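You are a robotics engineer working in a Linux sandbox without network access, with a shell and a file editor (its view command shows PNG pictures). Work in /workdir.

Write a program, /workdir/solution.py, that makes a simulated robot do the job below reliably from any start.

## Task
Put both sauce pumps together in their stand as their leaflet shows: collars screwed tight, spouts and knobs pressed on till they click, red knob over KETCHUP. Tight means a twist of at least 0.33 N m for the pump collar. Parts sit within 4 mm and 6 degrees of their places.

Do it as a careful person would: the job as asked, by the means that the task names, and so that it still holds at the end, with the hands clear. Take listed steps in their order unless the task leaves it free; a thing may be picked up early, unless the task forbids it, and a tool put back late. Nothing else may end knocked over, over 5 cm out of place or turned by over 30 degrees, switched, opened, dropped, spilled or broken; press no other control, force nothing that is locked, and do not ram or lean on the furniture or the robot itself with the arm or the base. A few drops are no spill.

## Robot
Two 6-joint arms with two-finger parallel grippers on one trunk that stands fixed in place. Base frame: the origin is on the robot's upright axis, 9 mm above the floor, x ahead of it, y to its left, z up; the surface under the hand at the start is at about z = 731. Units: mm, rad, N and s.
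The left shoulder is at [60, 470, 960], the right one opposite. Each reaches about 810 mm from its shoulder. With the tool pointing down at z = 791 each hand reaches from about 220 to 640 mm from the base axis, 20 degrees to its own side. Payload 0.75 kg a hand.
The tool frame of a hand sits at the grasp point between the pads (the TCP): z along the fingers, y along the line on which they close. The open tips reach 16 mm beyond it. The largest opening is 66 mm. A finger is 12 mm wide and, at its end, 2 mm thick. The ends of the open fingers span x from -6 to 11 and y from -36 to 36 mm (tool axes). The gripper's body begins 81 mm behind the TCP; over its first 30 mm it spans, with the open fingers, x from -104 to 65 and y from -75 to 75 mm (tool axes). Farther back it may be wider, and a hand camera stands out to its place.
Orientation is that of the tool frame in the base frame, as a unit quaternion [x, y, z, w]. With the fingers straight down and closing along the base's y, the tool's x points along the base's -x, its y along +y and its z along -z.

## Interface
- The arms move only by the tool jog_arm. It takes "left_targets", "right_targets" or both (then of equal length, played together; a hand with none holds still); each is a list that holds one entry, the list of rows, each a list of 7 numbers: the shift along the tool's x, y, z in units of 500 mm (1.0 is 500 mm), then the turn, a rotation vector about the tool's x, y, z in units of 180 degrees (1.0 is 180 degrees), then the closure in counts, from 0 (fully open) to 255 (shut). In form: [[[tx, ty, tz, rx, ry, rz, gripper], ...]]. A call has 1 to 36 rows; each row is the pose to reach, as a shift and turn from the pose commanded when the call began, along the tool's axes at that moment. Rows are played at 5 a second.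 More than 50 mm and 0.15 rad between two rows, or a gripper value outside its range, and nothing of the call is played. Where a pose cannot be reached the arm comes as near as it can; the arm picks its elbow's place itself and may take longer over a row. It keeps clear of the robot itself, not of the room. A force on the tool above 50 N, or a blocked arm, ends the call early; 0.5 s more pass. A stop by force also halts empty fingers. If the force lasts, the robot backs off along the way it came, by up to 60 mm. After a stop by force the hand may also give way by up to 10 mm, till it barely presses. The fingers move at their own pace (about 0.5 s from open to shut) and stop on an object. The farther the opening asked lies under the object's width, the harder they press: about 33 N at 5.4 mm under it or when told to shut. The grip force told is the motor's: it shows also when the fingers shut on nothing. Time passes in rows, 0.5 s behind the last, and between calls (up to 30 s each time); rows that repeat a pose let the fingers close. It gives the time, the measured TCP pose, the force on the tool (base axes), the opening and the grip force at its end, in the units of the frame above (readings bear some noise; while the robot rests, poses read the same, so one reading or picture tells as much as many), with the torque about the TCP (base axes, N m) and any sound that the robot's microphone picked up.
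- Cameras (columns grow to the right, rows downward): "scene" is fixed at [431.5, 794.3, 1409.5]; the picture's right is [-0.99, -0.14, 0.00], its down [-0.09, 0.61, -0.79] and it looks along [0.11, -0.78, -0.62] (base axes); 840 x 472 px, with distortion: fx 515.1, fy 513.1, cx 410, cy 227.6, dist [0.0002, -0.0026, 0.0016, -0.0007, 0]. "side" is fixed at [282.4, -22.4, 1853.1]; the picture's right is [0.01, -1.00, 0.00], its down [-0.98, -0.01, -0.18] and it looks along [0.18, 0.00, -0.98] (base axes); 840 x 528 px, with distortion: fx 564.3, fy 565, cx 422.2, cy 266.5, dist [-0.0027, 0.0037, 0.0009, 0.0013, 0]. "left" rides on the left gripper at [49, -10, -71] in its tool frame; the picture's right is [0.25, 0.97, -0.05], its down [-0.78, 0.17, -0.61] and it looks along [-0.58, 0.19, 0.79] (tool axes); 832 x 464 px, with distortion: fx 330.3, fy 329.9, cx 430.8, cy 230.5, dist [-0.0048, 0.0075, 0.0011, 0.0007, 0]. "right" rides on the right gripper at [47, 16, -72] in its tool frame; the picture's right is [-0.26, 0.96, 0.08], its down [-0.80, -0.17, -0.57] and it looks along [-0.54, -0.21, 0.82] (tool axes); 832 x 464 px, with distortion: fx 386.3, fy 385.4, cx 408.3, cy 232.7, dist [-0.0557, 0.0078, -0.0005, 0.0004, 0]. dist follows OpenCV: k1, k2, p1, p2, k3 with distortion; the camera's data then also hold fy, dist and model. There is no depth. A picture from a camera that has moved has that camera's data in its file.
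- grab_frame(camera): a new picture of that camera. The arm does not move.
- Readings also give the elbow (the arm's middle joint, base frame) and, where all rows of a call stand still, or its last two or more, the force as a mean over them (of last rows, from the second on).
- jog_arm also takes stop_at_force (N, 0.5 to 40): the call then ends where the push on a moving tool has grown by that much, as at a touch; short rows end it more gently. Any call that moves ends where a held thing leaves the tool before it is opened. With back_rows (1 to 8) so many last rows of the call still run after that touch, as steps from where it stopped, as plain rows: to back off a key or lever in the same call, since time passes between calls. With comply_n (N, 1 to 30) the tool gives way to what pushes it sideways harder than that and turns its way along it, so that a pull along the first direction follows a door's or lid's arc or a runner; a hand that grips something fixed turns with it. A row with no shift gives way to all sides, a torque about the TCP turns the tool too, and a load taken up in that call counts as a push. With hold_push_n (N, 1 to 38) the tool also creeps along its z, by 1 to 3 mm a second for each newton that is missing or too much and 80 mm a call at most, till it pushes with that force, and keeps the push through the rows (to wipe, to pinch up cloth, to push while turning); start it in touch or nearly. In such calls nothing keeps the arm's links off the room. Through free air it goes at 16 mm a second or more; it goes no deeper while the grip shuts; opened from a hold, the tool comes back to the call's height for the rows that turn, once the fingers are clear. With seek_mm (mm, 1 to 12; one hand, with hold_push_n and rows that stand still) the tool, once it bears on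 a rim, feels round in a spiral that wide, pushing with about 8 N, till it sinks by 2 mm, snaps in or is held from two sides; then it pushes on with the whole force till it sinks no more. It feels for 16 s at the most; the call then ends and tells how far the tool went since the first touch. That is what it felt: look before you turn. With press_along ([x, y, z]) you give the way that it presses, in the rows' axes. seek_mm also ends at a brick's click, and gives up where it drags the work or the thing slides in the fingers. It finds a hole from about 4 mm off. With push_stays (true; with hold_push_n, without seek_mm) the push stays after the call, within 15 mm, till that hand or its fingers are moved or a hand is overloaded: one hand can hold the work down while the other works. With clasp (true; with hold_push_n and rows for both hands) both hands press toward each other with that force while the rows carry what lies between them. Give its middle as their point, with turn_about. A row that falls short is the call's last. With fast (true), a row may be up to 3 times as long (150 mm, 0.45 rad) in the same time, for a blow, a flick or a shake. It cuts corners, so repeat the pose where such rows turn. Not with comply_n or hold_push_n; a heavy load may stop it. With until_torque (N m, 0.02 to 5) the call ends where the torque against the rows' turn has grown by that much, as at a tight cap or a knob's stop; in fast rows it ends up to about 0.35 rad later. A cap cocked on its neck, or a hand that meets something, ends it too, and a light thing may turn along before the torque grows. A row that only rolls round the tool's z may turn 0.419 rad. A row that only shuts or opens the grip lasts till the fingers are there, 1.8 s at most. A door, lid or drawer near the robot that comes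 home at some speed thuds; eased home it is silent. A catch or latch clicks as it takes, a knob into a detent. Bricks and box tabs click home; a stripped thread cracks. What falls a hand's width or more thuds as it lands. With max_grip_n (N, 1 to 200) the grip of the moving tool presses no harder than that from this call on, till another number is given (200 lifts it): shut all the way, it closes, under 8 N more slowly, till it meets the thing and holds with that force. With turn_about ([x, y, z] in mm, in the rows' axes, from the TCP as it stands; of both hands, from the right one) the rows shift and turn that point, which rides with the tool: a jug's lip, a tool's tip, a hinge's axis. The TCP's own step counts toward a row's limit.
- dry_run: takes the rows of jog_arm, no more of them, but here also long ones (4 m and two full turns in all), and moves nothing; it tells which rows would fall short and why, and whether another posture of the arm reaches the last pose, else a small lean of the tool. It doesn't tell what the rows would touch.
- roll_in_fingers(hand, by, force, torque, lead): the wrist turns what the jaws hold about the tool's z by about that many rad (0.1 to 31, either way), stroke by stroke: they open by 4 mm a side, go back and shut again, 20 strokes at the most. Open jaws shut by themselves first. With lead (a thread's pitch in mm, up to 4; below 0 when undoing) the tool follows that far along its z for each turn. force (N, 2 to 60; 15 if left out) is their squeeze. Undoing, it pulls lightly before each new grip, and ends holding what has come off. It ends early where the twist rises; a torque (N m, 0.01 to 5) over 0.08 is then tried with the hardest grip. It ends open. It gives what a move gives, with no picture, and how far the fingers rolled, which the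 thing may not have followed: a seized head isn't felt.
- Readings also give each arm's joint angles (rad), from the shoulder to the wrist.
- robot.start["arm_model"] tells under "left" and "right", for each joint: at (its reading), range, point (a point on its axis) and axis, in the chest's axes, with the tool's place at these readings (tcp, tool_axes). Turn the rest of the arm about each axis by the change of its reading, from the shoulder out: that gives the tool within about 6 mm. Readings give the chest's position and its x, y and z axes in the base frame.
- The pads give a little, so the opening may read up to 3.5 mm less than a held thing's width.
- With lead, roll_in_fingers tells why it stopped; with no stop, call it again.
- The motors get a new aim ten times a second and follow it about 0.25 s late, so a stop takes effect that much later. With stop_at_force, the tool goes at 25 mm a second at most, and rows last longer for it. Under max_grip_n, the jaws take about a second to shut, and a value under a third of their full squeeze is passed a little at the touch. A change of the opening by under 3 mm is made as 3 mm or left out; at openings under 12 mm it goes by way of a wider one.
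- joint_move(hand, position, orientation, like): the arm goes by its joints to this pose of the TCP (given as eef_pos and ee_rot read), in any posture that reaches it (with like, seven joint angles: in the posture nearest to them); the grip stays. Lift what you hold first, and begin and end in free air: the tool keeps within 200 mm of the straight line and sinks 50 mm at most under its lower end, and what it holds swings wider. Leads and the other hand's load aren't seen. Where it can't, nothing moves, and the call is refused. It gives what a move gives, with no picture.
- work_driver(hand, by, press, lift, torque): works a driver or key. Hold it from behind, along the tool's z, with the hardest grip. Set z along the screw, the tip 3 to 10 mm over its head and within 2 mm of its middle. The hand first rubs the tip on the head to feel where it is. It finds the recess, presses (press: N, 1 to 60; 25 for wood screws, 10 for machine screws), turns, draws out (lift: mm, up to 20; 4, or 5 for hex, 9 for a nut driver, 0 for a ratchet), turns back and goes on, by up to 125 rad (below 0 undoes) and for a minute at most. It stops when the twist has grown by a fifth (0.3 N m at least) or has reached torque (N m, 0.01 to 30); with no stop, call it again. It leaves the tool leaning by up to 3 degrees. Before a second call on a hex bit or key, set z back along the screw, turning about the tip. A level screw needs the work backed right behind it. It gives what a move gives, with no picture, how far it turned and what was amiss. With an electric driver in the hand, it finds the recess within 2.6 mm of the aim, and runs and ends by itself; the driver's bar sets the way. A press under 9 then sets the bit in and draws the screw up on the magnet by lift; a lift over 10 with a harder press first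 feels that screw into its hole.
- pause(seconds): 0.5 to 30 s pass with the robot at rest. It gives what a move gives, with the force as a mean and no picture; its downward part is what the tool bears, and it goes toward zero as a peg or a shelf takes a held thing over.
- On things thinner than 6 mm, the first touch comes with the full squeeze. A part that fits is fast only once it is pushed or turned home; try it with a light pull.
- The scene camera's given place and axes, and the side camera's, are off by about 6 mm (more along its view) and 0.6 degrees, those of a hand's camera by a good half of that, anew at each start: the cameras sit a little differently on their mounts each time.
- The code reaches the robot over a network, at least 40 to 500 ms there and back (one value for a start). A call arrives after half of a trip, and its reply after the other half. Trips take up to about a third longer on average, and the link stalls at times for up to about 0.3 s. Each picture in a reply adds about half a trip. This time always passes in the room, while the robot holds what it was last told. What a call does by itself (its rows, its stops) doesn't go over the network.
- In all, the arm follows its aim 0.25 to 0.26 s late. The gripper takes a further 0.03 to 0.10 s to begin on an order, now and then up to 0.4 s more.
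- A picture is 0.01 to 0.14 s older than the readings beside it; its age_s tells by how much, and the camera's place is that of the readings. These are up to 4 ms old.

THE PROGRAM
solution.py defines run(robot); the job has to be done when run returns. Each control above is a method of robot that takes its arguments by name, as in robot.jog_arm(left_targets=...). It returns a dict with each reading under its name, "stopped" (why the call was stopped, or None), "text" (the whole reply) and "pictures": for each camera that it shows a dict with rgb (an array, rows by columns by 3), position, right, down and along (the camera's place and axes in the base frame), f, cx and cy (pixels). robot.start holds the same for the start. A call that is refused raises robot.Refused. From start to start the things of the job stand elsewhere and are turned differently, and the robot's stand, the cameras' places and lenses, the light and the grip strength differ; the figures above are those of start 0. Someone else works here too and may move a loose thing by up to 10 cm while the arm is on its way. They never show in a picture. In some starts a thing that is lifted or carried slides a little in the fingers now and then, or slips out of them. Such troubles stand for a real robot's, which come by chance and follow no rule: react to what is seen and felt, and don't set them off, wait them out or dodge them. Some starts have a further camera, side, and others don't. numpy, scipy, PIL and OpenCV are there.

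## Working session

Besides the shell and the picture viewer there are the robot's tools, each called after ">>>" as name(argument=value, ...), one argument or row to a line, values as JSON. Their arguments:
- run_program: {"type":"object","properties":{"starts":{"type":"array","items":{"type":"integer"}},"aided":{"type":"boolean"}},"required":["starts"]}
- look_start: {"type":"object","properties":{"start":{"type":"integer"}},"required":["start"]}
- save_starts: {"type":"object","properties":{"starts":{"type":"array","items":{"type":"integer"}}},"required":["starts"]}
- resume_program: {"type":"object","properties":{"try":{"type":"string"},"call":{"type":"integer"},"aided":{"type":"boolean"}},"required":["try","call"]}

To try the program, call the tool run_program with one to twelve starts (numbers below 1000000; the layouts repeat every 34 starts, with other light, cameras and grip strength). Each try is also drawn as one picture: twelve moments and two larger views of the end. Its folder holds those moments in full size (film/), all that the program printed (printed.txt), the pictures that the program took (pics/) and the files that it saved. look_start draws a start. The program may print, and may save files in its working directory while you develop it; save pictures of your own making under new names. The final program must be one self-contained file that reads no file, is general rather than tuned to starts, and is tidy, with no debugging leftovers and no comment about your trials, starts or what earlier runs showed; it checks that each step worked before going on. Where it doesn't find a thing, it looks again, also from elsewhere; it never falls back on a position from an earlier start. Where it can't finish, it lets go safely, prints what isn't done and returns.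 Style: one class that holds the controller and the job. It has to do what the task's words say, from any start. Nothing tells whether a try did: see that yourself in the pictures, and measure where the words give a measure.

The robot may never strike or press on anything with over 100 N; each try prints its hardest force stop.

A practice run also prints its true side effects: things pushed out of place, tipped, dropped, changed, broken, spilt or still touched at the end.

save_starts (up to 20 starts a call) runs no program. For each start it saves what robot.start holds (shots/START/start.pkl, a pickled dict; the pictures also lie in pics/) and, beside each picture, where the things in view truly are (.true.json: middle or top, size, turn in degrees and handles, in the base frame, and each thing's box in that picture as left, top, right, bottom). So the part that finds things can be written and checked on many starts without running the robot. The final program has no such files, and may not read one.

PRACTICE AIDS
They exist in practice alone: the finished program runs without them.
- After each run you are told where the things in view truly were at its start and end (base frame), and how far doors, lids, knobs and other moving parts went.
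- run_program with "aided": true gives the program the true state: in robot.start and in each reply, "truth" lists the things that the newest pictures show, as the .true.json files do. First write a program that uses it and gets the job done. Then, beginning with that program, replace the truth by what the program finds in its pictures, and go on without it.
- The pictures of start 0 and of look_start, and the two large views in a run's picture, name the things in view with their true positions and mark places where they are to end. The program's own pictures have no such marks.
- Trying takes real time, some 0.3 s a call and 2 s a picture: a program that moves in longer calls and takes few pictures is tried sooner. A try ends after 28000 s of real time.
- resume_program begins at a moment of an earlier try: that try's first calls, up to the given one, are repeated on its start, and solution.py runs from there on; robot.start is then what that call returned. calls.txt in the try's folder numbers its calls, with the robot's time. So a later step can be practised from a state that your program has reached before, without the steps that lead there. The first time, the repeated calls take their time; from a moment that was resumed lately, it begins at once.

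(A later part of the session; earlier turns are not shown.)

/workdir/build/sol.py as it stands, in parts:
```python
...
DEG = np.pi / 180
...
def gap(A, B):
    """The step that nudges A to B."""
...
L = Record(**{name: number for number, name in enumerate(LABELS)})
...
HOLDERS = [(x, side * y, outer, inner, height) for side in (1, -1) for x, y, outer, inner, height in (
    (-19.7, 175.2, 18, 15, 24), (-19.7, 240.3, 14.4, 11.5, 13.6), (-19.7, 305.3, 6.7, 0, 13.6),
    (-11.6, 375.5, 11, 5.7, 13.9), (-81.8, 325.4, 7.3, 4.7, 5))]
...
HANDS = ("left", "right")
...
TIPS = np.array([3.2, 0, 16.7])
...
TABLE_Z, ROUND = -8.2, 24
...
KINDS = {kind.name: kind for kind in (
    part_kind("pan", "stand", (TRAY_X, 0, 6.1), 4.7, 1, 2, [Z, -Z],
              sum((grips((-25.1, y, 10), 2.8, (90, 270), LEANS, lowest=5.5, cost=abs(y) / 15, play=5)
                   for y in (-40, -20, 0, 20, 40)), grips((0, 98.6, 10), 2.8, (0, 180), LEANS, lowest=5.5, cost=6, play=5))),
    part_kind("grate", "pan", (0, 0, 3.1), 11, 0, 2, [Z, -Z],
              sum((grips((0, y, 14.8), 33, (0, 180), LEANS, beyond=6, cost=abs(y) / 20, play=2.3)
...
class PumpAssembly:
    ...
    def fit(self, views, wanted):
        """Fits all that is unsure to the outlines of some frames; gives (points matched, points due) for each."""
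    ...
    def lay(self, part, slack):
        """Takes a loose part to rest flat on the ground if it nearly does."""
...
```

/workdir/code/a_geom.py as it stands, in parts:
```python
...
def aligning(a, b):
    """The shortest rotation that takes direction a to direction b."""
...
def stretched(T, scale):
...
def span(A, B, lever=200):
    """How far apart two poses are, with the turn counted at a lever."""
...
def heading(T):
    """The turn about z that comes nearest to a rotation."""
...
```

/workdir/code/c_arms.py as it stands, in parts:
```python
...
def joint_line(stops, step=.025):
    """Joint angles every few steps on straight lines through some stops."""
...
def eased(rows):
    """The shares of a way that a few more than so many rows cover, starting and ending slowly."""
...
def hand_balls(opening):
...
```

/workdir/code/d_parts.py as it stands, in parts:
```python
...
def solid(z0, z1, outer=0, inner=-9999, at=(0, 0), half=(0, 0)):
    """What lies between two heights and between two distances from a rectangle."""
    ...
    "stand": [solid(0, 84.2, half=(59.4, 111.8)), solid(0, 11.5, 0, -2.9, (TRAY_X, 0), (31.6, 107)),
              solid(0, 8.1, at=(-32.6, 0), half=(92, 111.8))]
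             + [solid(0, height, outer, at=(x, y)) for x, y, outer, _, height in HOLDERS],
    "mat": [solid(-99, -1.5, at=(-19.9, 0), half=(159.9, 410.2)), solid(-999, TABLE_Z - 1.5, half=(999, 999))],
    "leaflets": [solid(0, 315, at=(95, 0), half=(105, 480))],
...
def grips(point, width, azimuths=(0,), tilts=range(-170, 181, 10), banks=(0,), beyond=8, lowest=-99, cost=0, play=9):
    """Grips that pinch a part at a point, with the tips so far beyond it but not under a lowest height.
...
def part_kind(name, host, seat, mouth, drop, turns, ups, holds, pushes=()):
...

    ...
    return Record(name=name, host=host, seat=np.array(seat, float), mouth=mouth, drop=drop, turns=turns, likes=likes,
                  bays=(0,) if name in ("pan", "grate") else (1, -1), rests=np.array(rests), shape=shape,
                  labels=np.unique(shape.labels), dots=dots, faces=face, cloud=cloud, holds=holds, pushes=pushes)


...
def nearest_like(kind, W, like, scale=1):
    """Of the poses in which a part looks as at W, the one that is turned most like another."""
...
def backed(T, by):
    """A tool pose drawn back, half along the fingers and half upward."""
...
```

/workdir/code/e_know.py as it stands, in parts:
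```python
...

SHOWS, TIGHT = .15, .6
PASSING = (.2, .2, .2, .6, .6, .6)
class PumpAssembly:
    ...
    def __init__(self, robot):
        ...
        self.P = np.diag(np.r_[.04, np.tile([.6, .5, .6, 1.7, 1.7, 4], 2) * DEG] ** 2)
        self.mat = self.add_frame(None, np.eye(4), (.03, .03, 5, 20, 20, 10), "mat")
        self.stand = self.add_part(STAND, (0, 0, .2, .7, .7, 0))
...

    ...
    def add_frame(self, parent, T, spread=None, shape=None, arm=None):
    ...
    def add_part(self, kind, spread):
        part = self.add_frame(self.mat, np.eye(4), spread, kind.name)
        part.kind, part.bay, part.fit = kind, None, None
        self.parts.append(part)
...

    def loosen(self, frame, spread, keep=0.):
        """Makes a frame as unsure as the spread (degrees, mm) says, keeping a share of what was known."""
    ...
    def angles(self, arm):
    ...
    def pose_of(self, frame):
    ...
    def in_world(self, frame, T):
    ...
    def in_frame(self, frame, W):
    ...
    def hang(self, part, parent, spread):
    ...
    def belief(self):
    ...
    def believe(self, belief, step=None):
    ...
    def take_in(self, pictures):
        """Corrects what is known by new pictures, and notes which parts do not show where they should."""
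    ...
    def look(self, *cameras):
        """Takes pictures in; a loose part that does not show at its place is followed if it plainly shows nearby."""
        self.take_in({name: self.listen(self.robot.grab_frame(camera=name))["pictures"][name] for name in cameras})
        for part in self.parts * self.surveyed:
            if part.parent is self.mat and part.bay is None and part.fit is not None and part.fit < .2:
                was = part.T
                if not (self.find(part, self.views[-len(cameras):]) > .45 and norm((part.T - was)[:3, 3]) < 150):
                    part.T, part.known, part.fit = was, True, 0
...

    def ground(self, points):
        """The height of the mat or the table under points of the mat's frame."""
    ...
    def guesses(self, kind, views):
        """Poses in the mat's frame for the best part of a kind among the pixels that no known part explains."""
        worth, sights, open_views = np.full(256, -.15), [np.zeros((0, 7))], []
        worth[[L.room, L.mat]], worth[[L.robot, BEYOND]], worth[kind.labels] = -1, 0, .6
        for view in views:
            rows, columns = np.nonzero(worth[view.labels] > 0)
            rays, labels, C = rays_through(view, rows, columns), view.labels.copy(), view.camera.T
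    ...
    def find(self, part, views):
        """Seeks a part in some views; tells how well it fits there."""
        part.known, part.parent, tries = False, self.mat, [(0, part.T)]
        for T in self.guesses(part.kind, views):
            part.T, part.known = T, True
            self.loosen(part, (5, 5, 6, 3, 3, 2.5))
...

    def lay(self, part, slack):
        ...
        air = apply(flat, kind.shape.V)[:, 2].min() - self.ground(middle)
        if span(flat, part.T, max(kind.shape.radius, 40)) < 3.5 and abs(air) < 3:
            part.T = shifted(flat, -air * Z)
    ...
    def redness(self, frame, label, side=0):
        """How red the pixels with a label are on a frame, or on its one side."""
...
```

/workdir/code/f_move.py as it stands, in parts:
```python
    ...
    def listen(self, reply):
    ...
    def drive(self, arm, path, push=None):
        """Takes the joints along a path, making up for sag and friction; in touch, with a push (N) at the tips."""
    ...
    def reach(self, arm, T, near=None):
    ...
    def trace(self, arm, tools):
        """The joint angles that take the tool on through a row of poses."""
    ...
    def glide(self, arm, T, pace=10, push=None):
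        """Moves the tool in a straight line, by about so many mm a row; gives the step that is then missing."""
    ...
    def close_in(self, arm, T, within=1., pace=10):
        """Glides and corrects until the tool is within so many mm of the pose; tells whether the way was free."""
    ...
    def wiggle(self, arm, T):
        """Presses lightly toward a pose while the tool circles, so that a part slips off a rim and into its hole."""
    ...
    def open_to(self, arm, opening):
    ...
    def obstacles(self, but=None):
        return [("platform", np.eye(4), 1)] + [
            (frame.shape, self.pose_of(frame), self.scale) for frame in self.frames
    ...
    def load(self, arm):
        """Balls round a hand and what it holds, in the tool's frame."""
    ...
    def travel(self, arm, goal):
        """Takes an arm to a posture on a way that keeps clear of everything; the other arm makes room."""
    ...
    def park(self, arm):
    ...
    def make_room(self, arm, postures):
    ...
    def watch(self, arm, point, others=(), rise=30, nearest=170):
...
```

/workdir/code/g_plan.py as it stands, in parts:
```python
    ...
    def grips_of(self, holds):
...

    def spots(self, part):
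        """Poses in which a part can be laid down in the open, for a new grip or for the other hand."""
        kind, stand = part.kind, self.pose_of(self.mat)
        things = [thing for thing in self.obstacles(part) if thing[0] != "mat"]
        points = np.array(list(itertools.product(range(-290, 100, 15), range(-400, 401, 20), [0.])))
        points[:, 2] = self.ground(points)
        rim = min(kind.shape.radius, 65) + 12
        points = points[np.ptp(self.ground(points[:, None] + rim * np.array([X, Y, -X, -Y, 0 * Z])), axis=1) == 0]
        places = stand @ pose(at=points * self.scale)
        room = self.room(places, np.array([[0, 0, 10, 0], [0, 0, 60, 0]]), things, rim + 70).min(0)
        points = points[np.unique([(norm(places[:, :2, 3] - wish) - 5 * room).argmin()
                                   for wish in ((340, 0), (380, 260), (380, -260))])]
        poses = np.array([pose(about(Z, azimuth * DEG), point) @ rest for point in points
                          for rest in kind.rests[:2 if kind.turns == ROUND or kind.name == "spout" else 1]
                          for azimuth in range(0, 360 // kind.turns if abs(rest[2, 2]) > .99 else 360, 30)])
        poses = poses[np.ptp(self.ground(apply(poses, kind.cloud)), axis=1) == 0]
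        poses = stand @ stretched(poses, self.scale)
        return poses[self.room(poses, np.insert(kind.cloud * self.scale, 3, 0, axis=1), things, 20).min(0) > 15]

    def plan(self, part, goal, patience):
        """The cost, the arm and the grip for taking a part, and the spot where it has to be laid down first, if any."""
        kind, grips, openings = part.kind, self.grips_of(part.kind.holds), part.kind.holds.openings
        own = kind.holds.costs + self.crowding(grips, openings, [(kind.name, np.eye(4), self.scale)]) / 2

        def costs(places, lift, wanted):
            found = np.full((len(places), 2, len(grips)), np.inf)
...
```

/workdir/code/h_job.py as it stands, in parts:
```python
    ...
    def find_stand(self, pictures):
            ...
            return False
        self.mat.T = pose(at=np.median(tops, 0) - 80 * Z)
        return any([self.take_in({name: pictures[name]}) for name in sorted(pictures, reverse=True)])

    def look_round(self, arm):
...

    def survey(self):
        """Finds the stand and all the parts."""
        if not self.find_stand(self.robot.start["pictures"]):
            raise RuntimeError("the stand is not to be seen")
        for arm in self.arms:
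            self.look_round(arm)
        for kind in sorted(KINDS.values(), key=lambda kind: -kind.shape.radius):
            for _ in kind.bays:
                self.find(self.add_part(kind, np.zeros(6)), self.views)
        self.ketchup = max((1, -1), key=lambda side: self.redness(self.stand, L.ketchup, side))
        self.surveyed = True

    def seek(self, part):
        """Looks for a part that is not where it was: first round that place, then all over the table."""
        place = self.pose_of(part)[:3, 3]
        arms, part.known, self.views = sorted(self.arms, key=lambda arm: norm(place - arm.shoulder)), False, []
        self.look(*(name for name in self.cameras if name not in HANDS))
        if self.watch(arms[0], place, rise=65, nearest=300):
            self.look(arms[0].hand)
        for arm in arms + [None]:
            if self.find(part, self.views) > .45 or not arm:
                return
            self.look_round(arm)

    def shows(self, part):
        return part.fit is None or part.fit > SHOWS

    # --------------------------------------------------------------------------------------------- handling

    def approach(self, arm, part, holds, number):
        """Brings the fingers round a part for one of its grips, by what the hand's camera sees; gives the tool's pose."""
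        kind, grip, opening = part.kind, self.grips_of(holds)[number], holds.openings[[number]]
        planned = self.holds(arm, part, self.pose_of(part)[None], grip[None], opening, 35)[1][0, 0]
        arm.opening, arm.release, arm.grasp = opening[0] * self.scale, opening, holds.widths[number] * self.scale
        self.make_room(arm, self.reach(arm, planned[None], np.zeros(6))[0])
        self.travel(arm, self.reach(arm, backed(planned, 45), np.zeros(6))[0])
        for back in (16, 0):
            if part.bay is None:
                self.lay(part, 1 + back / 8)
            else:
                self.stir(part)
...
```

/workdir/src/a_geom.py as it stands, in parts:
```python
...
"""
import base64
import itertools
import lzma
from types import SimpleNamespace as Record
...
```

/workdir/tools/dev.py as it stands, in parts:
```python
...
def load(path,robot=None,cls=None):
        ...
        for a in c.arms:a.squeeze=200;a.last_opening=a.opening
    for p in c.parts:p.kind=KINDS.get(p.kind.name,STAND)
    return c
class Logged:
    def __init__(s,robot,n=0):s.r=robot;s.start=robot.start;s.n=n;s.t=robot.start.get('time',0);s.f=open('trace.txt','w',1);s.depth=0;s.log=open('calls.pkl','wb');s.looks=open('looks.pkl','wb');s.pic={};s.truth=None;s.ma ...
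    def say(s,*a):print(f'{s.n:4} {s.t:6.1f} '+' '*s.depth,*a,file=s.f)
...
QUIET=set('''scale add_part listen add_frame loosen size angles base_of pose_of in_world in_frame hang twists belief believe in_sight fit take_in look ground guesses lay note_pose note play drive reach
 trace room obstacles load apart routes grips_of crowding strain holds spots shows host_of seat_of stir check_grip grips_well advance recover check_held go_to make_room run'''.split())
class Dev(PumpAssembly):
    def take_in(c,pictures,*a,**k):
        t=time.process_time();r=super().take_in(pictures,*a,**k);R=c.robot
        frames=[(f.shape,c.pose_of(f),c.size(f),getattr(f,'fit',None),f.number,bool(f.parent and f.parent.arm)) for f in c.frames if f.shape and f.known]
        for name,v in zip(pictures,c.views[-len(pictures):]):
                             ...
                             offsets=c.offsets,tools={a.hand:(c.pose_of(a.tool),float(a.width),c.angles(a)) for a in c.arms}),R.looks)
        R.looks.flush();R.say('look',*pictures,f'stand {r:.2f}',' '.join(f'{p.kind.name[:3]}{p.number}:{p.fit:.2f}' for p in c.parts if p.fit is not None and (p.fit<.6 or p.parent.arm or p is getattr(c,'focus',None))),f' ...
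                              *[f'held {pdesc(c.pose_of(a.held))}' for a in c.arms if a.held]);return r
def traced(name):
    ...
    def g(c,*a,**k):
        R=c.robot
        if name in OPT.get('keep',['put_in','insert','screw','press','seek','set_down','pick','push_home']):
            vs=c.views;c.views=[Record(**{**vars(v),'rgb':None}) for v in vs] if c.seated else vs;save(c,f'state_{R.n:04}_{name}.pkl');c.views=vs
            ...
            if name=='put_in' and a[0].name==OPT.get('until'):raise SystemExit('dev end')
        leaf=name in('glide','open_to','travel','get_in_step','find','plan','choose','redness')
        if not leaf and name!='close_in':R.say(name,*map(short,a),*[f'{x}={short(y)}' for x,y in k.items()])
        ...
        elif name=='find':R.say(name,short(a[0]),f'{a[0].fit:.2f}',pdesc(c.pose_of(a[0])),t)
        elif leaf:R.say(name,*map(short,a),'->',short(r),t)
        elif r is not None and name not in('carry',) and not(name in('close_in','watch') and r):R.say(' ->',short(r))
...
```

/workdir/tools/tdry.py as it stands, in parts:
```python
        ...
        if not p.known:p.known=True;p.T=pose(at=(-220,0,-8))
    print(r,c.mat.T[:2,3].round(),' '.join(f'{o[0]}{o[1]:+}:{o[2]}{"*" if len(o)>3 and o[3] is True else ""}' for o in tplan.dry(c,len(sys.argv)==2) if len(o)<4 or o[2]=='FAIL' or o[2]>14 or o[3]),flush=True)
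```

```bash
cd /workdir && . tools/env.sh && cp -r code code_bak1 && cat tools/tplan.py && cat > /tmp/e.py <<'EOF'
from ed import *
sub('import base64\nimport io','import base64\nimport contextlib\nimport io')
sub('''              solid(0, 8.1, at=(-32.6, 0), half=(92, 111.8))]
             + [solid(0, height, outer, at=(x, y)) for x, y, outer, _, height in HOLDERS],
    "mat": [solid(-99,''','''              solid(0, 8.1, at=(-32.6, 0), half=(92, 111.8))],
    "mat": [solid(0, height, outer, at=(x, y)) for x, y, outer, _, height in HOLDERS],
    "ground": [solid(-99,''')
sub('''return [("platform", np.eye(4), 1)] + [''','''return [("platform", np.eye(4), 1), ("ground", self.pose_of(self.mat), self.scale)] + [''')
sub('SHOWS, TIGHT = .15, .6','FAINT, PLAIN = .2, .45\nTIGHT, VERY_TIGHT = .42, .6')
sub('part.kind, part.bay, part.fit = kind, None, None','part.kind, part.bay, part.fit, part.home = kind, None, None, False')
sub('''part.fit is not None and part.fit < .2:
                was = part.T
                if not (self.find(part, self.views[-len(cameras):]) > .45''','''part.fit is not None and part.fit < FAINT:
                was = part.T
                if not (self.find(part, self.views[-len(cameras):]) > PLAIN''')
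sub('''np.full(256, -.15), [np''','''np.full(256, .3 if kind is STAND else -.15), [np''')
sub('np.nonzero(worth[view.labels] > 0)','np.nonzero(worth[view.labels] > .5)')
sub('''        part.known, part.parent, tries = False, self.mat, [(0, part.T)]
        for T in self.guesses(part.kind, views):
''','''        self.hang(part, self.mat, np.zeros(6))
        former, part.known, tries = [part.T] * part.known, False, [(0, part.T)]
        for T in self.guesses(part.kind, views) + former:
''')
sub('''        part = self.add_frame(self.mat, np.eye(4), spread, kind.name)
''','''        part = self.add_frame(self.mat, np.eye(4), spread, kind.name)
''')
sub('part.kind, part.bay, part.fit, part.home = kind, None, None, False','part.kind, part.known, part.bay, part.fit, part.home = kind, kind is STAND, None, None, False')
sub('''        if span(flat, part.T, max(kind.shape.radius, 40)) < 3.5 and abs(air) < 3:''','''        if span(flat, part.T, max(kind.shape.radius, 40)) < 3.5 and abs(air) < 3 and kind.name != "spout":''')
put('''
    def inspect(self, part, *cameras):
        """Looks at a part and tells whether it may be there; where it shows badly, poses farther off are tried."""
        self.look(*cameras)
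        if part.fit is not None and part.fit < PLAIN:
            tries = [(part.fit, self.belief())]
            self.loosen(part, (4, 12, 4, 5, 1.5, 5) if part.parent.arm else (5, 5, 8, 4, 4, 4))
            start = self.belief()
            for number in range(5):
                matched, due = self.fit(self.views[-len(cameras):], [part], number > 0)[part.number]
                if matched > max(PLAIN, part.fit + .15) * (due + 5):
                    tries.append((matched / (due + 5), self.belief()))
                self.believe(start)
            part.fit, best = max(tries, key=lambda found: found[0])
            self.believe(best)
        return part.fit is None or part.fit > FAINT
''',after='look')
put('''
    def spots(self, part):
        """Poses in which a part can be laid down for a new grip or the other hand: in the open, a spout also in a holder."""
        kind, mat, obstacles = part.kind, self.pose_of(self.mat), self.obstacles(part)

        def room(poses, balls, *ignored):
            things = [thing for thing in obstacles if thing[0] not in ("ground", *ignored)]
            return self.room(mat @ stretched(poses, self.scale), np.insert(balls, 3, 0, axis=1), things, rim + 70).min(0)

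        points = np.array(list(itertools.product(range(-290, 100, 15), range(-400, 401, 20), [0.])))
        points[:, 2], rim = self.ground(points), min(kind.shape.radius, 65) + 12
        points = points[np.ptp(self.ground(points[:, None] + rim * np.array([X, Y, -X, -Y, 0 * Z])), axis=1) == 0]
        openness = room(pose(at=points), np.outer([10, 60], Z))
        points = points[np.unique([(norm(apply(mat, points)[:, :2] - wish) - 5 * openness).argmin()
                                   for wish in ((340, 0), (380, 260), (380, -260))])]
        poses = np.array([pose(about(Z, azimuth * DEG), point) @ rest for point in points
                          for rest in kind.rests[:2 if kind.turns == ROUND or kind.name == "spout" else 1]
                          for azimuth in range(0, 360 // kind.turns if abs(rest[2, 2]) > .99 else 360, 30)])
        poses = poses[(np.ptp(self.ground(apply(poses, kind.cloud)), axis=1) == 0) & (room(poses, kind.cloud) > 15)]
        if kind.name == "spout":
            upright = np.array([pose(about(Z, azimuth * DEG), (x, y, 0)) for x, y, *_ in HOLDERS[3::5]
                                for azimuth in range(0, 360, 30)])
            poses = np.r_[poses, upright[room(upright, kind.cloud, "mat") > 10]]
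        return mat @ stretched(poses, self.scale)
''')
src=open('/workdir/code/h_job.py').read()
head=src[:src.index('    def survey(self):')]
open('/workdir/code/h_job.py','w').write(head+'''    def survey(self):
        """Finds the stand and all the parts."""
        if not self.find_stand(self.pictures(*self.cameras)):
            for arm in self.arms:
                self.drive(arm, joint_line([self.angles(arm), self.angles(arm) - [0, .1, 0, 0, .1, 0]]))
            raise RuntimeError("the stand is not to be seen")
        for arm in self.arms:
            self.look_round(arm)
        for kind in sorted(KINDS.values(), key=lambda kind: -kind.shape.radius):
            for _ in kind.bays:
                self.find(self.add_part(kind, np.zeros(6)), self.views)
        self.ketchup = max((1, -1), key=lambda side: self.redness(self.stand, L.ketchup, side))
        self.surveyed = True
        return True

    def seek(self, part):
        """Looks for a part that is not where it was: first round that place, then all over the table."""
        place = self.pose_of(part)[:3, 3]
        arms, part.known, self.views = sorted(self.arms, key=lambda arm: norm(place - arm.shoulder)), False, []
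        self.look(*(name for name in self.cameras if name not in HANDS))
        if self.watch(arms[0], place, rise=65, nearest=300):
            self.look(arms[0].hand)
        for arm in arms + [None]:
            if self.find(part, self.views) > PLAIN or not arm:
                return
            self.look_round(arm)

    # --------------------------------------------------------------------------------------------- handling

    def approach(self, arm, part, holds, number):
        """Brings the fingers round a part for one of its grips, by what the hand's camera sees; gives the tool's pose."""
        kind, grip, opening = part.kind, self.grips_of(holds)[number], holds.openings[[number]]
        planned = self.holds(arm, part, self.pose_of(part)[None], grip[None], opening, 35)[1][0, 0]
        arm.opening, arm.release, arm.grasp = opening[0] * self.scale, opening, holds.widths[number] * self.scale
        self.make_room(arm, self.reach(arm, planned[None], np.zeros(6))[0])
        self.travel(arm, self.reach(arm, backed(planned, 45), np.zeros(6))[0])
        for back in (16, 0):
            if part.bay is None:
                self.lay(part, 1 + back / 8)
            else:
                self.stir(part)
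            part.known = self.inspect(part, arm.hand) or part.bay is not None
            tool = nearest_like(kind, self.pose_of(part), planned @ inverse(grip), self.scale) @ grip
            if not part.known or span(tool, planned, 50) > 9:
                raise RuntimeError(f"the {kind.name} has moved")
            free = np.isfinite(self.crowding(tool[None], opening, self.obstacles(part), lenient=True)[0])
            if not (free and self.close_in(arm, backed(tool, back), 1.3 + back / 12)):
                raise RuntimeError(f"the way to the {kind.name} is blocked")
        return tool

    def pick(self, arm, part, number):
        """Takes a part with one of its grips and lifts it."""
        tool = self.approach(arm, part, part.kind.holds, number)
        slip = gap(np.eye(4), inverse(self.pose_of(arm.tool)) @ tool) * [0, 1, 0, 1, 0, 1]
        self.open_to(arm, 0)
        arm.held, arm.tries, part.parent = part, 0, arm.tool
        part.T = nudged(np.eye(4), slip) @ inverse(self.grips_of(part.kind.holds)[number])
        self.loosen(part, (2, 5, 2, 1.5, .7, 1.5))
        self.check_grip(arm)
        self.glide(arm, shifted(tool, 35 * Z))
        self.check_held(arm, arm.hand)

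    def grips_well(self, arm):
        return max(arm.grasp - 5, .6) < arm.width < arm.grasp + 3

    def check_grip(self, arm):
        if not self.grips_well(arm):
            raise RuntimeError(f"the {arm.held.kind.name} is not in the grip")

    def check_held(self, arm, *cameras):
        self.check_grip(arm)
        if not self.inspect(arm.held, *cameras):
            raise RuntimeError(f"the {arm.held.kind.name} has slid in the grip")

    def withdraw(self, arm):
        """Opens the hand and draws it back."""
        arm.held, arm.squeeze = None, FULL_SQUEEZE
        self.open_to(arm, max(arm.release[0] * self.scale, arm.width + 6))
        self.glide(arm, backed(self.pose_of(arm.tool), 42))

    def carry(self, arm, places, height):
        """Takes the held part to so many mm over the best of some places; gives its pose there and the arm's postures."""
        part = arm.held
        costs, tools = self.holds(arm, part, places, inverse(part.T)[None], arm.release, height, lenient=True)
        if not np.isfinite(costs.min()):
            raise RuntimeError(f"the {part.kind.name} sits badly in the hand")
        tool = tools[costs.argmin(), 0]
        postures = self.reach(arm, shifted(tool, np.outer([height, height / 2, 0], Z)), np.zeros(6))[0]
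        self.make_room(arm, postures)
        self.travel(arm, postures[0])
        self.loosen(part, (1.5, 3, 1.5, 1, .7, 1), .7)
        self.check_grip(arm)
        return tool @ part.T, postures

    def set_down(self, arm, spots):
        """Lays the held part down on the best of some spots."""
        part, kind = arm.held, arm.held.kind
        spot = self.carry(arm, spots, 26)[0]
        if kind.name == "spout" and spot[2, 2] > .9:
            holder = self.landmarks[4 if self.in_frame(self.mat, spot)[1, 3] > 0 else 9]
            self.lower_in(arm, Record(kind=kind, bay=0, host=holder, T=self.in_frame(self.mat, spot)))
        else:
            self.inspect(part, arm.hand)
            self.close_in(arm, nearest_like(kind, spot, self.pose_of(part), self.scale) @ inverse(part.T), 2, 6)
        self.hang(part, self.mat, (3, 3, 3, 2, 2, 2))
        self.withdraw(arm)
        part.known = self.inspect(part, arm.hand)
        self.lay(part, 1)

    def recover(self):
        """After trouble, lets go of what the hands do not hold well and draws them out of tight places."""
        for arm in self.arms:
            part, here = arm.held, self.pose_of(arm.tool)
            if part and not self.grips_well(arm):
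                if arm.width > 1.2 and here[2, 3] > self.mat.T[2, 3] + 25 and self.inspect(part, arm.hand):
                    arm.grasp = arm.width
                else:
                    self.hang(part, self.mat, np.zeros(6))
                    part.T, part.known, arm.held = shifted(part.T, -part.T[2, 3] * Z), False, None
            if arm.opening == 0 and not arm.held:
                self.withdraw(arm)
                continue
            ways = np.array([shifted(here, by * Z) if arm.held else backed(here, by / 2) for by in range(0, 101, 20)])
            room = self.room(ways, self.load(arm), self.obstacles(), 8).min(0)
            if room.argmax():
                self.glide(arm, ways[room.argmax()])

    # ------------------------------------------------------------------------------------------- assembling

    def berth(self, kind, bay):
        """Where a kind of part belongs in a bay: the part that takes it, and its pose there."""
        return Record(kind=kind, bay=bay, host=self.seated.get((kind.host, bay), self.stand), T=pose(at=kind.seat * [1, bay, 1]))

    def over(self, berth, height=0):
        """The pose of a part on its way in, so many mm over its berth.

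        High up, a collar goes by the top of the plunger. The grate leans, to leave room for a finger at the stand's wall.
        """
        kind, aside = berth.kind, np.zeros(3)
        T = self.in_world(berth.host, shifted(berth.T, kind.mouth * Z))
        T = pose(aligning(T[:3, 2], self.mat.T[:3, 2]) @ T[:3, :3], T[:3, 3])
        if kind.name == "collar":
            top = self.in_world(self.seated["plunger", berth.bay], pose(at=73 * Z))
            aside = (inverse(T) @ top)[:3, 3] * [1, 1, 0] * np.interp(height, [24, 34], [0, 1])
        T = T @ pose(at=aside + (height - kind.mouth) * self.scale * Z)
        return T @ swung(np.eye(4), about(Y, -20 * DEG), -21.5 * self.scale * X) if kind.name == "grate" else T

    def stir(self, frame):
        """Allows for the play of a seated part and of those that it sits in."""
        while frame is not self.mat:
            rocking = .1 * (frame.parent is not self.mat)
            self.P[frame.slot, frame.slot] += np.diag(np.r_[np.array([rocking, rocking, .5]) * DEG, .5, .5, rocking] ** 2)
            frame = frame.parent

    def lower_in(self, arm, berth):
        """Lines the held part up over a berth and lowers it in; gives the cameras that watch it."""
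        part, kind = arm.held, berth.kind

        def tool_at(height):
            return nearest_like(kind, self.over(berth, height), planned @ part.T, self.scale) @ inverse(part.T)

        def miss(height):
            return gap(self.pose_of(part), tool_at(height) @ part.T)

        place, postures = self.carry(arm, self.over(berth, kind.drop)[None], kind.mouth - kind.drop + 14)
        planned, mouth = place @ inverse(part.T), self.over(berth, kind.mouth)[:3, 3]
        cameras = [arm.hand] + [arm.other.hand] * (norm(mouth - arm.other.shoulder) < 900 and self.watch(
            arm.other, mouth, postures, 30 if berth.bay else 55))
        self.stir(berth.host)
        self.check_held(arm, *cameras)
        for mouth in (kind.mouth - 23, 22.3) if kind.name == "collar" else (kind.mouth,):
            for _ in range(3):
                for _ in range(3):
                    self.close_in(arm, tool_at(mouth + 4), 1)
                    self.check_held(arm, *cameras)
                    if norm(miss(mouth + 4)[3:5]) < 1.2:
                        break
                entered = max(mouth - 7, kind.drop)
                self.glide(arm, tool_at(entered), 3)
                if miss(entered)[5] < -3.5:
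                    self.wiggle(arm, tool_at(entered))
                if miss(entered)[5] > -4.5:
                    break
                self.loosen(part, (2, 5, 2, 1.5, .7, 1.5), .5)
            else:
                raise RuntimeError(f"the {kind.name} does not go in")
        self.close_in(arm, tool_at(kind.drop), 2, 7)
        return cameras

    def insert(self, arm, berth):
        """Puts the held part in; a push fit is pressed just hard enough to stay."""
        part, kind = arm.held, berth.kind
        part.clicks = self.clicks
        cameras = self.lower_in(arm, berth)
        way = gap(self.pose_of(part), self.over(berth, kind.drop))[3:]
        self.seat(part, berth, shifted(berth.T, kind.drop * Z * (kind.proud > 3)))
        self.loosen(part, (1.5, 1.5, 2, 1, 1, 3))
        if kind.pushes:
            self.press(arm, shifted(self.pose_of(arm.tool), way), (7, 12, 17) if kind.name == "plunger" else (4, 8))
        self.withdraw(arm)
        self.check_seat(part, *cameras)

    def seat(self, part, berth, T):
        part.T, part.parent, part.bay, part.known, part.turned = T, berth.host, berth.bay, True, 0
        self.seated[berth.kind.name, berth.bay] = part

    def pose_in(self, berth, part):
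        """The pose of a part in the host of a berth, if it lies there; else None."""
        kind = berth.kind
        T, level = nearest_like(kind, self.in_frame(berth.host, self.pose_of(part)), berth.T), pose(at=min(kind.mouth, 2 * kind.shape.middle[2]) * Z)
        miss = gap(berth.T @ level, T @ level)
        self.robot.say("pose_in", kind.name, miss / ([DEG] * 3 + [1] * 3), part.fit)
        straight = norm(miss[:2]) < (12 if kind.proud > 3 else 4) * DEG and abs(miss[2]) < (20 if kind.proud > 3 else 6) * DEG
        return T if straight and norm(miss[3:5]) < 4.5 and -6 < miss[5] < kind.proud else None

    def check_seat(self, part, *cameras):
        """Makes sure that a part lies in its berth; what is hidden in the barrel must not show anywhere near."""
        kind, berth = part.kind, self.berth(part.kind, part.bay)
        self.stir(berth.host)
        shows = self.inspect(part, *cameras)
        if kind.name in ("ball", "spring"):
            astray = (self.find(part, self.views[-len(cameras):]) > PLAIN
                      and norm((self.pose_of(part) - self.over(berth, kind.mouth))[:3, 3]) < 150)
            T = self.pose_in(berth, part) if astray else berth.T
        else:
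            T = self.pose_in(berth, part) if shows or self.find(part, self.views[-len(cameras):]) else None
        if T is None:
            self.hang(part, self.mat, (2, 2, 2, 1, 1, 1))
            self.seated.pop((kind.name, part.bay)).bay = None
            raise RuntimeError(f"the {kind.name} is not in its place")
        part.T, part.parent, part.known = T, berth.host, True
        part.home = {"plunger": T[2, 3] - kind.seat[2] < 2, "collar": False}.get(kind.name, not kind.pushes or self.clicks > part.clicks)

    def press(self, arm, home, forces):
        """Pushes the tool down, harder and harder, until a click is heard or it has got to a pose."""
        def height():
            return (self.pose_of(arm.tool) - home)[2, 3]

        clicks = self.clicks
        for force in forces:
            if self.clicks == clicks and height() > 0:
                self.glide(arm, shifted(home, height() * Z), push=-force * Z)
        self.glide(arm, shifted(home, height() * Z), push=0 * Z)

    def push_home(self, part):
        """Presses a push fit that has been put in: a plunger down on its spring, the others until they click."""
        kind, pushes = part.kind, part.kind.pushes
        costs = [self.holds(arm, part, self.pose_of(part)[None], self.grips_of(pushes), pushes.openings, 35)[0][0]
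                 + pushes.costs for arm in self.arms]
        if not np.isfinite(np.min(costs)):
            raise RuntimeError(f"the {kind.name} cannot be reached")
        hand, number = np.unravel_index(np.argmin(costs), np.shape(costs))
        arm = self.arms[hand]
        tool = self.approach(arm, part, pushes, number)
        arm.opening = 0
        self.press(arm, shifted(tool, (kind.seat[2] - part.T[2, 3] - 8) * Z), (8, 16, 23, 29, 34, 38))
        self.withdraw(arm)
        self.loosen(part, (1.5, 1.5, 1, .7, .7, 3))
        self.check_seat(part, arm.hand)

    def widest_swing(self, collar):
        """The arm, the grip and the first and last azimuth of the widest swing round a collar's axis."""
        axis, found = pose(at=self.over(self.berth(collar.kind, collar.bay), 4)[:3, 3]), []
        for arm, (tips, *_) in itertools.product(self.arms, grips((0, 0, 15), 0, tilts=range(20, 91, 5), beyond=10, play=0)):
            grip = stretched(tips, self.scale) @ pose(at=-TIPS)
            azimuths = np.arctan2(*(axis[:3, 3] - arm.shoulder)[1::-1]) + np.arange(70, -71, -4) * DEG
            tools = axis @ pose(about(Z, azimuths)) @ grip
            q, margin = self.reach(arm, tools, BENT)
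            room = self.room(shifted(tools, -4 * Z), hand_balls(58 * self.scale), self.obstacles(collar), 9).min(0)
            ends = np.flatnonzero(np.diff(np.r_[False, (margin > .02) & (q[:, 4] > .2) & (room > 2), False]))
            found += [(b - a + q[a:b, 4].min(), Record(arm=arm, grip=grip, first=azimuths[a], last=azimuths[b - 1]))
                      for a, b in ends.reshape(-1, 2) if b - a > 4]
        if not found:
            raise RuntimeError("the collar cannot be reached")
        return max(found, key=lambda swing: swing[0])[1]

    def screw(self, collar):
        """Turns a collar down, stroke by stroke, until it is tight.

        It is run down with so light a grip that the fingers slide at the thread's end, before the stand would turn along.
        When a stroke meets resistance, the full grip turns it by small steps and the twist is read after each.
        """
        swing, pivot = self.widest_swing(collar), self.pose_of(collar)[:3, 3]
        arm = swing.arm

        def tool_at(azimuth):
            return pose(about(Z, azimuth), pivot) @ swing.grip

        def sweep(start, end, squeeze=0):
            arm.opening, arm.squeeze = 0 if squeeze else 58 * self.scale, squeeze or FULL_SQUEEZE
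            self.drive(arm, self.trace(arm, tool_at(start + (end - start) * eased(abs(end - start) / .115))),
                       -2 * Z if squeeze else None)
            self.robot.say("sweep", round((end - start) / DEG), squeeze, arm.moment[2], arm.force, arm.width, gap(tool_at(end), self.pose_of(arm.tool))[2:] / ([DEG] + [1] * 3))
            return arm.moment[2]

        def wrench(start):
            twists = []
            while len(twists) < (8 if max(twists, default=0) > .22 else 3) and max(twists, default=0) < VERY_TIGHT:
                twists.append(sweep(start, start - 2.5 * DEG, FULL_SQUEEZE))
                start -= 2.5 * DEG
            return start, max(twists) > TIGHT

        arm.opening, arm.release, first, last, tight = 58 * self.scale, np.array([58]), swing.first, swing.last, False
        middle = np.clip(np.arctan2(*(pivot - arm.shoulder)[1::-1]), last + 15 * DEG, first - 10 * DEG)
        self.make_room(arm, self.reach(arm, tool_at(np.linspace(first, last, 5)), BENT)[0])
        self.travel(arm, self.reach(arm, backed(tool_at(first), 30), BENT)[0])
        self.look(arm.hand)
        pivot, azimuth, limit = self.pose_of(collar)[:3, 3], first, max(collar.turned + 2 * np.pi, 9 * np.pi)
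        self.close_in(arm, tool_at(first), 1.3)
        while collar.turned < limit and not tight:
            if collar.turned + first - last > 4.5 * np.pi:
                first, last = min(first, middle + 36 * DEG), max(last, middle - 30 * DEG)
            if azimuth != first:
                sweep(azimuth, first)
            twist, azimuth, collar.turned = sweep(first, last, 12), last, collar.turned + first - last
            strain = twist + norm(gap(tool_at(last), self.pose_of(arm.tool))[3:5]) / 30
            self.stir(collar.parent)
            self.loosen(collar, (1, 1, 0, .5, .5, 1.2))
            self.look(arm.hand)
            pivot[2] = self.pose_of(collar)[2, 3]
            self.robot.say("collar", round(collar.turned / 2 / np.pi, 2), collar.T[:3, 3] - collar.kind.seat, self.pose_of(collar)[:3, 3] - pivot, collar.fit, "stand", self.stand.T[:2, 3], round(heading(self.stand.T) / DEG, 1))
            if collar.turned > 4.5 * np.pi and strain > .19 or collar.turned > 7 * np.pi:
                sweep(last, middle + 10 * DEG)
                azimuth, tight = wrench(middle + 10 * DEG)
        self.withdraw(arm)
        self.loosen(self.stand, (0, 0, 2, 3, 3, 0), .5)
        self.loosen(collar, (1.5, 1.5, 0, .7, .7, 2))
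        self.check_seat(collar, arm.hand)
        collar.home = tight and collar.T[2, 3] - collar.kind.seat[2] < 3

    def choose(self, berth):
        """The loose part for a berth: one that already lies on it, else the one on its side, or the knob in its colour."""
        def merit(part):
            if berth.kind.name == "knob":
                return (part.red if part.known else .3) * berth.bay * self.ketchup
            return part.known, norm((self.pose_of(part) - self.over(berth))[:2, 3]) < 50, part.T[1, 3] * berth.bay

        parts = [part for part in self.parts if part.kind is berth.kind and part.bay is None]
        for part in parts:
            if not part.known:
                self.seek(part)
        part = max(parts, key=merit)
        if not part.known:
            raise RuntimeError(f"the {berth.kind.name} is not to be seen")
        return part

    def fetch(self, berth):
        """Picks up the part for a berth, unless it turns out to lie there."""
        part, kind = self.choose(berth), berth.kind
        T, part.clicks = self.pose_in(berth, part), self.clicks
        if T is not None:
            part.home = kind.proud < 3
            return self.seat(part, berth, T)
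        part.picks += 1
        plan = self.plan(part, self.over(berth, kind.drop), 2 + 2 * part.picks)
        if not np.isfinite(plan.cost):
            part.known = False
            raise RuntimeError(f"the {kind.name} cannot be reached")
        plan.arm.spot = plan.spot
        return self.pick(plan.arm, part, plan.grip)

    def advance(self, berth):
        """One step toward having a part home in a berth, from the state that things are in; tells whether it is home."""
        kind, key = berth.kind, (berth.kind.name, berth.bay)
        part, place = self.seated.get(key), self.over(berth, kind.mouth)[:3, 3]
        arm = min(self.arms, key=lambda arm: (not arm.held, norm(place - arm.shoulder)))
        if arm.held:
            arm.tries += 1
            if arm.tries > 2:
                self.set_down(arm, self.spots(arm.held))
            elif arm.spot is None:
                self.insert(arm, berth)
            else:
                self.set_down(arm, arm.spot[None])
        elif not part:
            self.fetch(berth)
        elif kind.name == "collar":
            self.screw(part)
        elif kind.pushes:
            self.push_home(part)
        elif self.watch(arm, place, rise=50):
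            self.check_seat(part, arm.hand)
        return key in self.seated and self.seated[key].home

    def leave(self):
        """Lays down what the hands still hold and takes them clear."""
        for arm in self.arms:
            if arm.held:
                self.set_down(arm, self.spots(arm.held))
            self.park(arm)
        return True

    def persist(self, times, step, *arguments):
        """Repeats a step until it tells that it is done, clearing up after each trouble."""
        troubles = RuntimeError, ValueError, self.robot.Refused
        for _ in range(times):
            try:
                if step(*arguments):
                    return True
            except troubles as trouble:
                print("Trouble:", str(trouble)[:80])
                with contextlib.suppress(*troubles):
                    self.recover()
        return False

    def steps(self):
        """The kinds of part and their bays, in the leaflet's order."""
        return [(kind, bay) for kind in KINDS.values() for bay in sorted(kind.bays, key=lambda bay: bay * self.mat.T[1, 3])]

    def put_in(self, kind, bay):
        return self.persist(20, self.advance, self.berth(kind, bay))

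    def run(self):
        ready = self.persist(4, self.survey)
        left = list(itertools.dropwhile(lambda step: ready and self.put_in(*step), self.steps()))
        if ready and not self.persist(4, self.leave):
            print("The hands could not be taken clear.")
        print("Not done: " + ", ".join(kind.name for kind, _ in left) if left else "Both pumps are put together.")
''')
sub('part.kind, part.known, part.bay, part.fit, part.home = kind, kind is STAND, None, None, False','part.kind, part.known, part.bay, part.fit, part.home, part.picks = kind, kind is STAND, None, None, False, 0')
put('''
    def pictures(self, *cameras):
        return {name: self.listen(self.robot.grab_frame(camera=name))["pictures"][name] for name in cameras}
''',after='take_in')
sub('''self.take_in({name: self.listen(self.robot.grab_frame(camera=name))["pictures"][name] for name in cameras})''','self.take_in(self.pictures(*cameras))')
sub('''                  bays=(0,) if name''','''                  proud={"plunger": 30, "collar": 15, "knob": 9, "spout": 10}.get(name, 2.6),
                  bays=(0,) if name''')
EOF
python /tmp/e.py && python tools/build.py
```

```text
import sys,pickle,time,numpy as np
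sys.path[:0]=['/workdir/tools','/workdir/build'];import sol
from sol import *
np.set_printoptions(precision=1,suppress=True,linewidth=150)
sol.load_net=lambda:None
def desc(T):z=T[:3,2];return f'tilt {np.degrees(np.arccos(-z[2])):.0f} az {np.degrees(np.arctan2(z[1],z[0])):.0f}'
def dry(c,verbose=True):
    out=[]
    for kind in KINDS.values():
        for bay in sorted(kind.bays,key=lambda bay:bay*c.mat.T[1,3]):
            if (kind.name,bay) in c.seated:continue
            ps=[p for p in c.parts if p.kind is kind and p.bay is None and p.known]
            if not ps:out.append((kind.name,bay,'missing'));continue
            part=max(ps,key=lambda p:p.T[1,3]*bay) if kind.name!='knob' or not hasattr(ps[0],'red') else max(ps,key=lambda p:p.red*bay)
            for attempt in range(5):
                t=time.process_time();goal=c.seat_of(kind,bay,kind.drop);p=c.plan(part,goal,4+2*attempt);t=time.process_time()-t
                if not np.isfinite(p.cost):out.append((kind.name,bay,'FAIL',part.T[:3,3].round()));verbose and print(out[-1]);break
                g=c.grips_of(kind.holds)[[p.grip]];o=kind.holds.openings[[p.grip]];c0,T0=c.holds(p.arm,part,c.pose_of(part)[None],g,o,35);c1,T1=c.holds(p.arm,part,(goal if p.spot is None else p.spot)[None],g,o,kind.mouth-kind.drop+14 if p.spot is None else 30)
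                if attempt==0:out.append((kind.name,bay,round(p.cost,1),p.spot is not None))
                if verbose:print(f'{kind.name:8}{bay:2} {p.arm.hand:5} cost {p.cost:5.1f} {t:4.1f}s open {o[0]:.0f} from {c.pose_of(part)[:3,3]} ({c0[0,0]:.1f} {desc(T0[0,0])}) to {"goal" if p.spot is None else p.spot[:3,3]} ({c1[0,0]:.1f} {desc(T1[0,0])})',flush=True)
                if p.spot is None:break
                part.T=c.in_frame(c.mat,p.spot)
            part.parent=c.host_of(kind,bay);part.T=pose(at=kind.seat*[1,bay,1]);part.bay=bay;c.seated[kind.name,bay]=part
            if kind.name=='collar':
                try:w=c.widest_swing(part);out.append(('sw',bay,f'{w.arm.hand[0]}{desc(w.grip).split()[1]}/{(w.first-w.last)/DEG:.0f}'))
                except RuntimeError:out.append(('sw',bay,'FAIL'))
    return out
1749 lines 425773 bytes
```

```bash
cd /workdir && . tools/env.sh && cat > /tmp/e.py <<'EOF'
from ed import *
sub('''        way = gap(self.pose_of(part), self.over(berth, kind.drop))[3:]
''','''        way, arm.held = gap(self.pose_of(part), self.over(berth, kind.drop))[3:], None
''')
sub('''        self.mat.T = pose(at=np.median(tops, 0) - 80 * Z)
''','''        self.mat.T = pose(at=np.median(tops, 0) - 80 * Z)
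        self.loosen(self.mat, (.03, .03, 5, 20, 20, 10))
''')
sub('self.add_frame(None, np.eye(4), (.03, .03, 5, 20, 20, 10), "mat")','self.add_frame(None, np.eye(4), np.zeros(6), "mat")')
def rep(path,*pairs):
    s=open(path).read()
    for a,b in zip(pairs[::2],pairs[1::2]):
        assert a in s,a;s=s.replace(a,b)
    open(path,'w').write(s)
rep('tools/tplan.py','c.seat_of(kind,bay,kind.drop)','c.over(c.berth(kind,bay),kind.drop)','c.host_of(kind,bay)','c.berth(kind,bay).host',"out.append((kind.name,bay,round(p.cost,1),p.spot is not None))","out.append((kind.name,bay,round(p.cost,1),'' if p.spot is None else 'H' if kind.name=='spout' and p.spot[2,2]>.9 else '*'))")
rep('tools/tdry.py','"*" if len(o)>3 and o[3] is True else ""','o[3] if len(o)>3 else ""',"o[2]>14 or o[3]","o[2]>14 or len(o[3])")
rep('tools/dev.py',"    for p in c.parts:p.kind=KINDS.get(p.kind.name,STAND)\n","    for p in c.parts:\n        p.kind=KINDS.get(p.kind.name,STAND)\n        if not hasattr(p,'home'):p.home=p.bay is not None;p.picks=p.turned=p.clicks=0\n",
 "shows host_of seat_of stir check_grip grips_well advance recover check_held go_to make_room run","berth over stir check_grip grips_well advance check_held make_room run pictures persist steps seat pose_in fetch lower_in",
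 "class Dev(PumpAssembly):\n","""class Dev(PumpAssembly):
    def steps(c):return [(k,b) for k,b in super().steps() if not((k.name,b) in c.seated and c.seated[k.name,b].home) and k.name not in OPT.get('skip',[]) and b*OPT.get('bay',{}).get(os.getcwd().split('_start')[1].split('_')[0],0)>=0]
    def persist(c,times,step,*a):return True if step==c.survey and c.surveyed else super().persist(times,step,*a)
""",
 "'insert','screw','press','seek','set_down','pick','push_home']","'insert','screw','seek','set_down','pick','push_home','recover']",
 "'choose','redness')","'choose','redness','inspect')",
 "        elif leaf:R.say","        elif name=='inspect':\n            if a[0].fit is not None and a[0].fit!=R.fits.get(a[0].number):R.say('refit',short(a[0]),f'{a[0].fit:.2f}',pdesc(c.pose_of(a[0])),t)\n        elif leaf:R.say",
 "R.looks.flush();","R.looks.flush();R.fits={p.number:p.fit for p in c.parts};")
EOF
python /tmp/e.py && python tools/build.py && time (python tools/tdry.py $(seq 0 2 33) > /tmp/d0.txt & python tools/tdry.py $(seq 1 2 33) > /tmp/d1.txt; wait); sort -n /tmp/d0.txt /tmp/d1.txt
```

```text
1750 lines 425832 bytes
0 [591. -36.] lid+1:10.7* sw+1:l50/68 sw-1:r35/100 spout+1:23.8H
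1 [590. -53.] lid+1:9.8* sw+1:l50/60 sw-1:r35/100 spout+1:20.0H spout-1:8.9H
2 [ 558. -126.] pan+0:16.3* jar+1:8.5* lid+1:10.6* sw+1:r40/84 sw-1:r20/140 spout+1:FAIL[ 39. 353.   4.] spout-1:15.9H
3 [630. -22.] lid+1:10.5* lid-1:11.1* plunger+1:FAIL[-193.   63.   -0.] sw+1:l50/52 sw-1:r50/72 spout+1:FAIL[ 14. 372.  12.] spout-1:FAIL[ -27. -358.    8.]
4 [562. -42.] lid+1:8.8* sw+1:l50/72 sw-1:r35/124 spout-1:FAIL[ -24. -282.   10.]
5 [ 565. -139.] jar+1:7.0* lid-1:7.7* sw+1:r40/100 sw-1:r20/140 spout+1:15.1 spout-1:13.9H
6 [568. -32.] lid-1:8.4* sw+1:l50/76 sw-1:r35/108 spout-1:18.1H
7 [592. -12.] lid-1:10.1* spring-1:FAIL[  56. -463.   -5.] sw+1:l50/72 sw-1:r50/84 spout+1:21.9H spout-1:10.8H
8 [602. -22.] lid+1:10.9* lid-1:8.7* sw+1:l50/68 sw-1:r35/76 spout-1:35.8*
9 [ 560. -130.] jar+1:7.9* lid+1:8.9* sw+1:r45/92 sw-1:r20/140 spout+1:FAIL[-21. 339.  10.] spout-1:18.6H
10 [608.  -0.] lid+1:9.3* sw+1:l50/76 sw-1:r50/72 spout+1:FAIL[-193.  370.    3.] spout-1:23.0H
11 [561.   1.] pan+0:16.9 lid-1:9.3* lid+1:8.6* sw-1:r45/88 sw+1:l35/100 spout-1:18.7H spout+1:20.4H
12 [548.  13.] ball-1:FAIL[ 81. -44.  -1.] sw-1:r35/92 sw+1:l35/116 spout-1:18.3H
13 [558. -51.] sw+1:l50/72 sw-1:r35/132 spout+1:19.6H spout-1:18.2H
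14 [553. -53.] lid+1:8.7* lid-1:8.2* sw+1:r45/72 sw-1:r35/132 spout-1:18.6H
15 [ 598. -118.] pan+0:14.4 jar+1:10.8* lid+1:10.7* sw+1:r45/72 sw-1:r35/132 knob+1:5.9* spout+1:25.9* spout-1:18.7H
16 [568.  59.] spring+1:6.1* sw-1:r50/68 sw+1:l30/124
17 [594. -68.] lid-1:10.0* sw+1:r45/64 sw-1:r35/108 spout+1:17.8H spout-1:14.3
18 [579. -20.] sw+1:l45/72 sw-1:r45/92
19 [546.  41.] lid-1:9.5* sw-1:r50/84 sw+1:l35/140 spout-1:11.7H
20 [582. -83.] jar+1:8.0* lid+1:10.5* sw+1:r45/60 sw-1:r35/132
21 [592. -19.] sw+1:l50/72 sw-1:r35/84 spout+1:FAIL[-80. 411.   4.] spout-1:19.5H
22 [582. -36.] lid+1:9.5* sw+1:l50/68 sw-1:r35/100 spout+1:FAIL[-95. 405.   3.] spout-1:18.8H
23 [548. -23.] lid+1:9.2* sw+1:l35/84 sw-1:r35/124 spout+1:12.4H spout-1:19.7H
24 [560. -10.] sw+1:l35/92 sw-1:r35/92 spout+1:17.4H spout-1:18.7H
25 [562.  29.] sw-1:r45/80 sw+1:l35/116 spout-1:18.2H
26 [557. -43.] pan+0:14.5 lid+1:8.8* sw+1:l50/72 sw-1:r30/116 spout+1:19.7H
27 [548. -95.] lid+1:8.5* sw+1:r40/80 sw-1:r20/140 spout+1:19.1H spout-1:18.5H
28 [588.  -6.] lid-1:9.4* sw+1:l50/76 sw-1:r50/88 spout-1:18.3H
29 [543.  82.] sw-1:l45/76 sw+1:l20/140
31 [570. -84.] lid-1:8.4* sw+1:r45/80 sw-1:r35/132 spout+1:FAIL[-69. 378.   6.] spout-1:17.9H
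33 [540. -32.] grate+0:FAIL[-174. -222.  -24.] sw+1:l50/88 sw-1:r30/132 spout+1:16.2H spout-1:18.6HTraceback (most recent call last):
  File "/workdir/tools/tdry.py", line 13, in <module>
    c=load(sorted(glob.glob(f'{view.folder(r)}/state_*put_in.pkl'))[0]) if '_' in r else scene(r)
                                                                                         ~~~~~^^^
  File "/workdir/tools/tdry.py", line 4, in scene
    k=view.items_of(f'boot/shots_{n}/looks.pkl')[-1]
      ~~~~~~~~~~~~~^^^^^^^^^^^^^^^^^^^^^^^^^^^^^
  File "/workdir/tools/view.py", line 9, in items_of
    with open(path,'rb') as f:
         ~~~~^^^^^^^^^^^
FileNotFoundError: [Errno 2] No such file or directory: 'boot/shots_30/looks.pkl'

real	0m53.095s
user	1m37.992s
sys	0m0.191s
```

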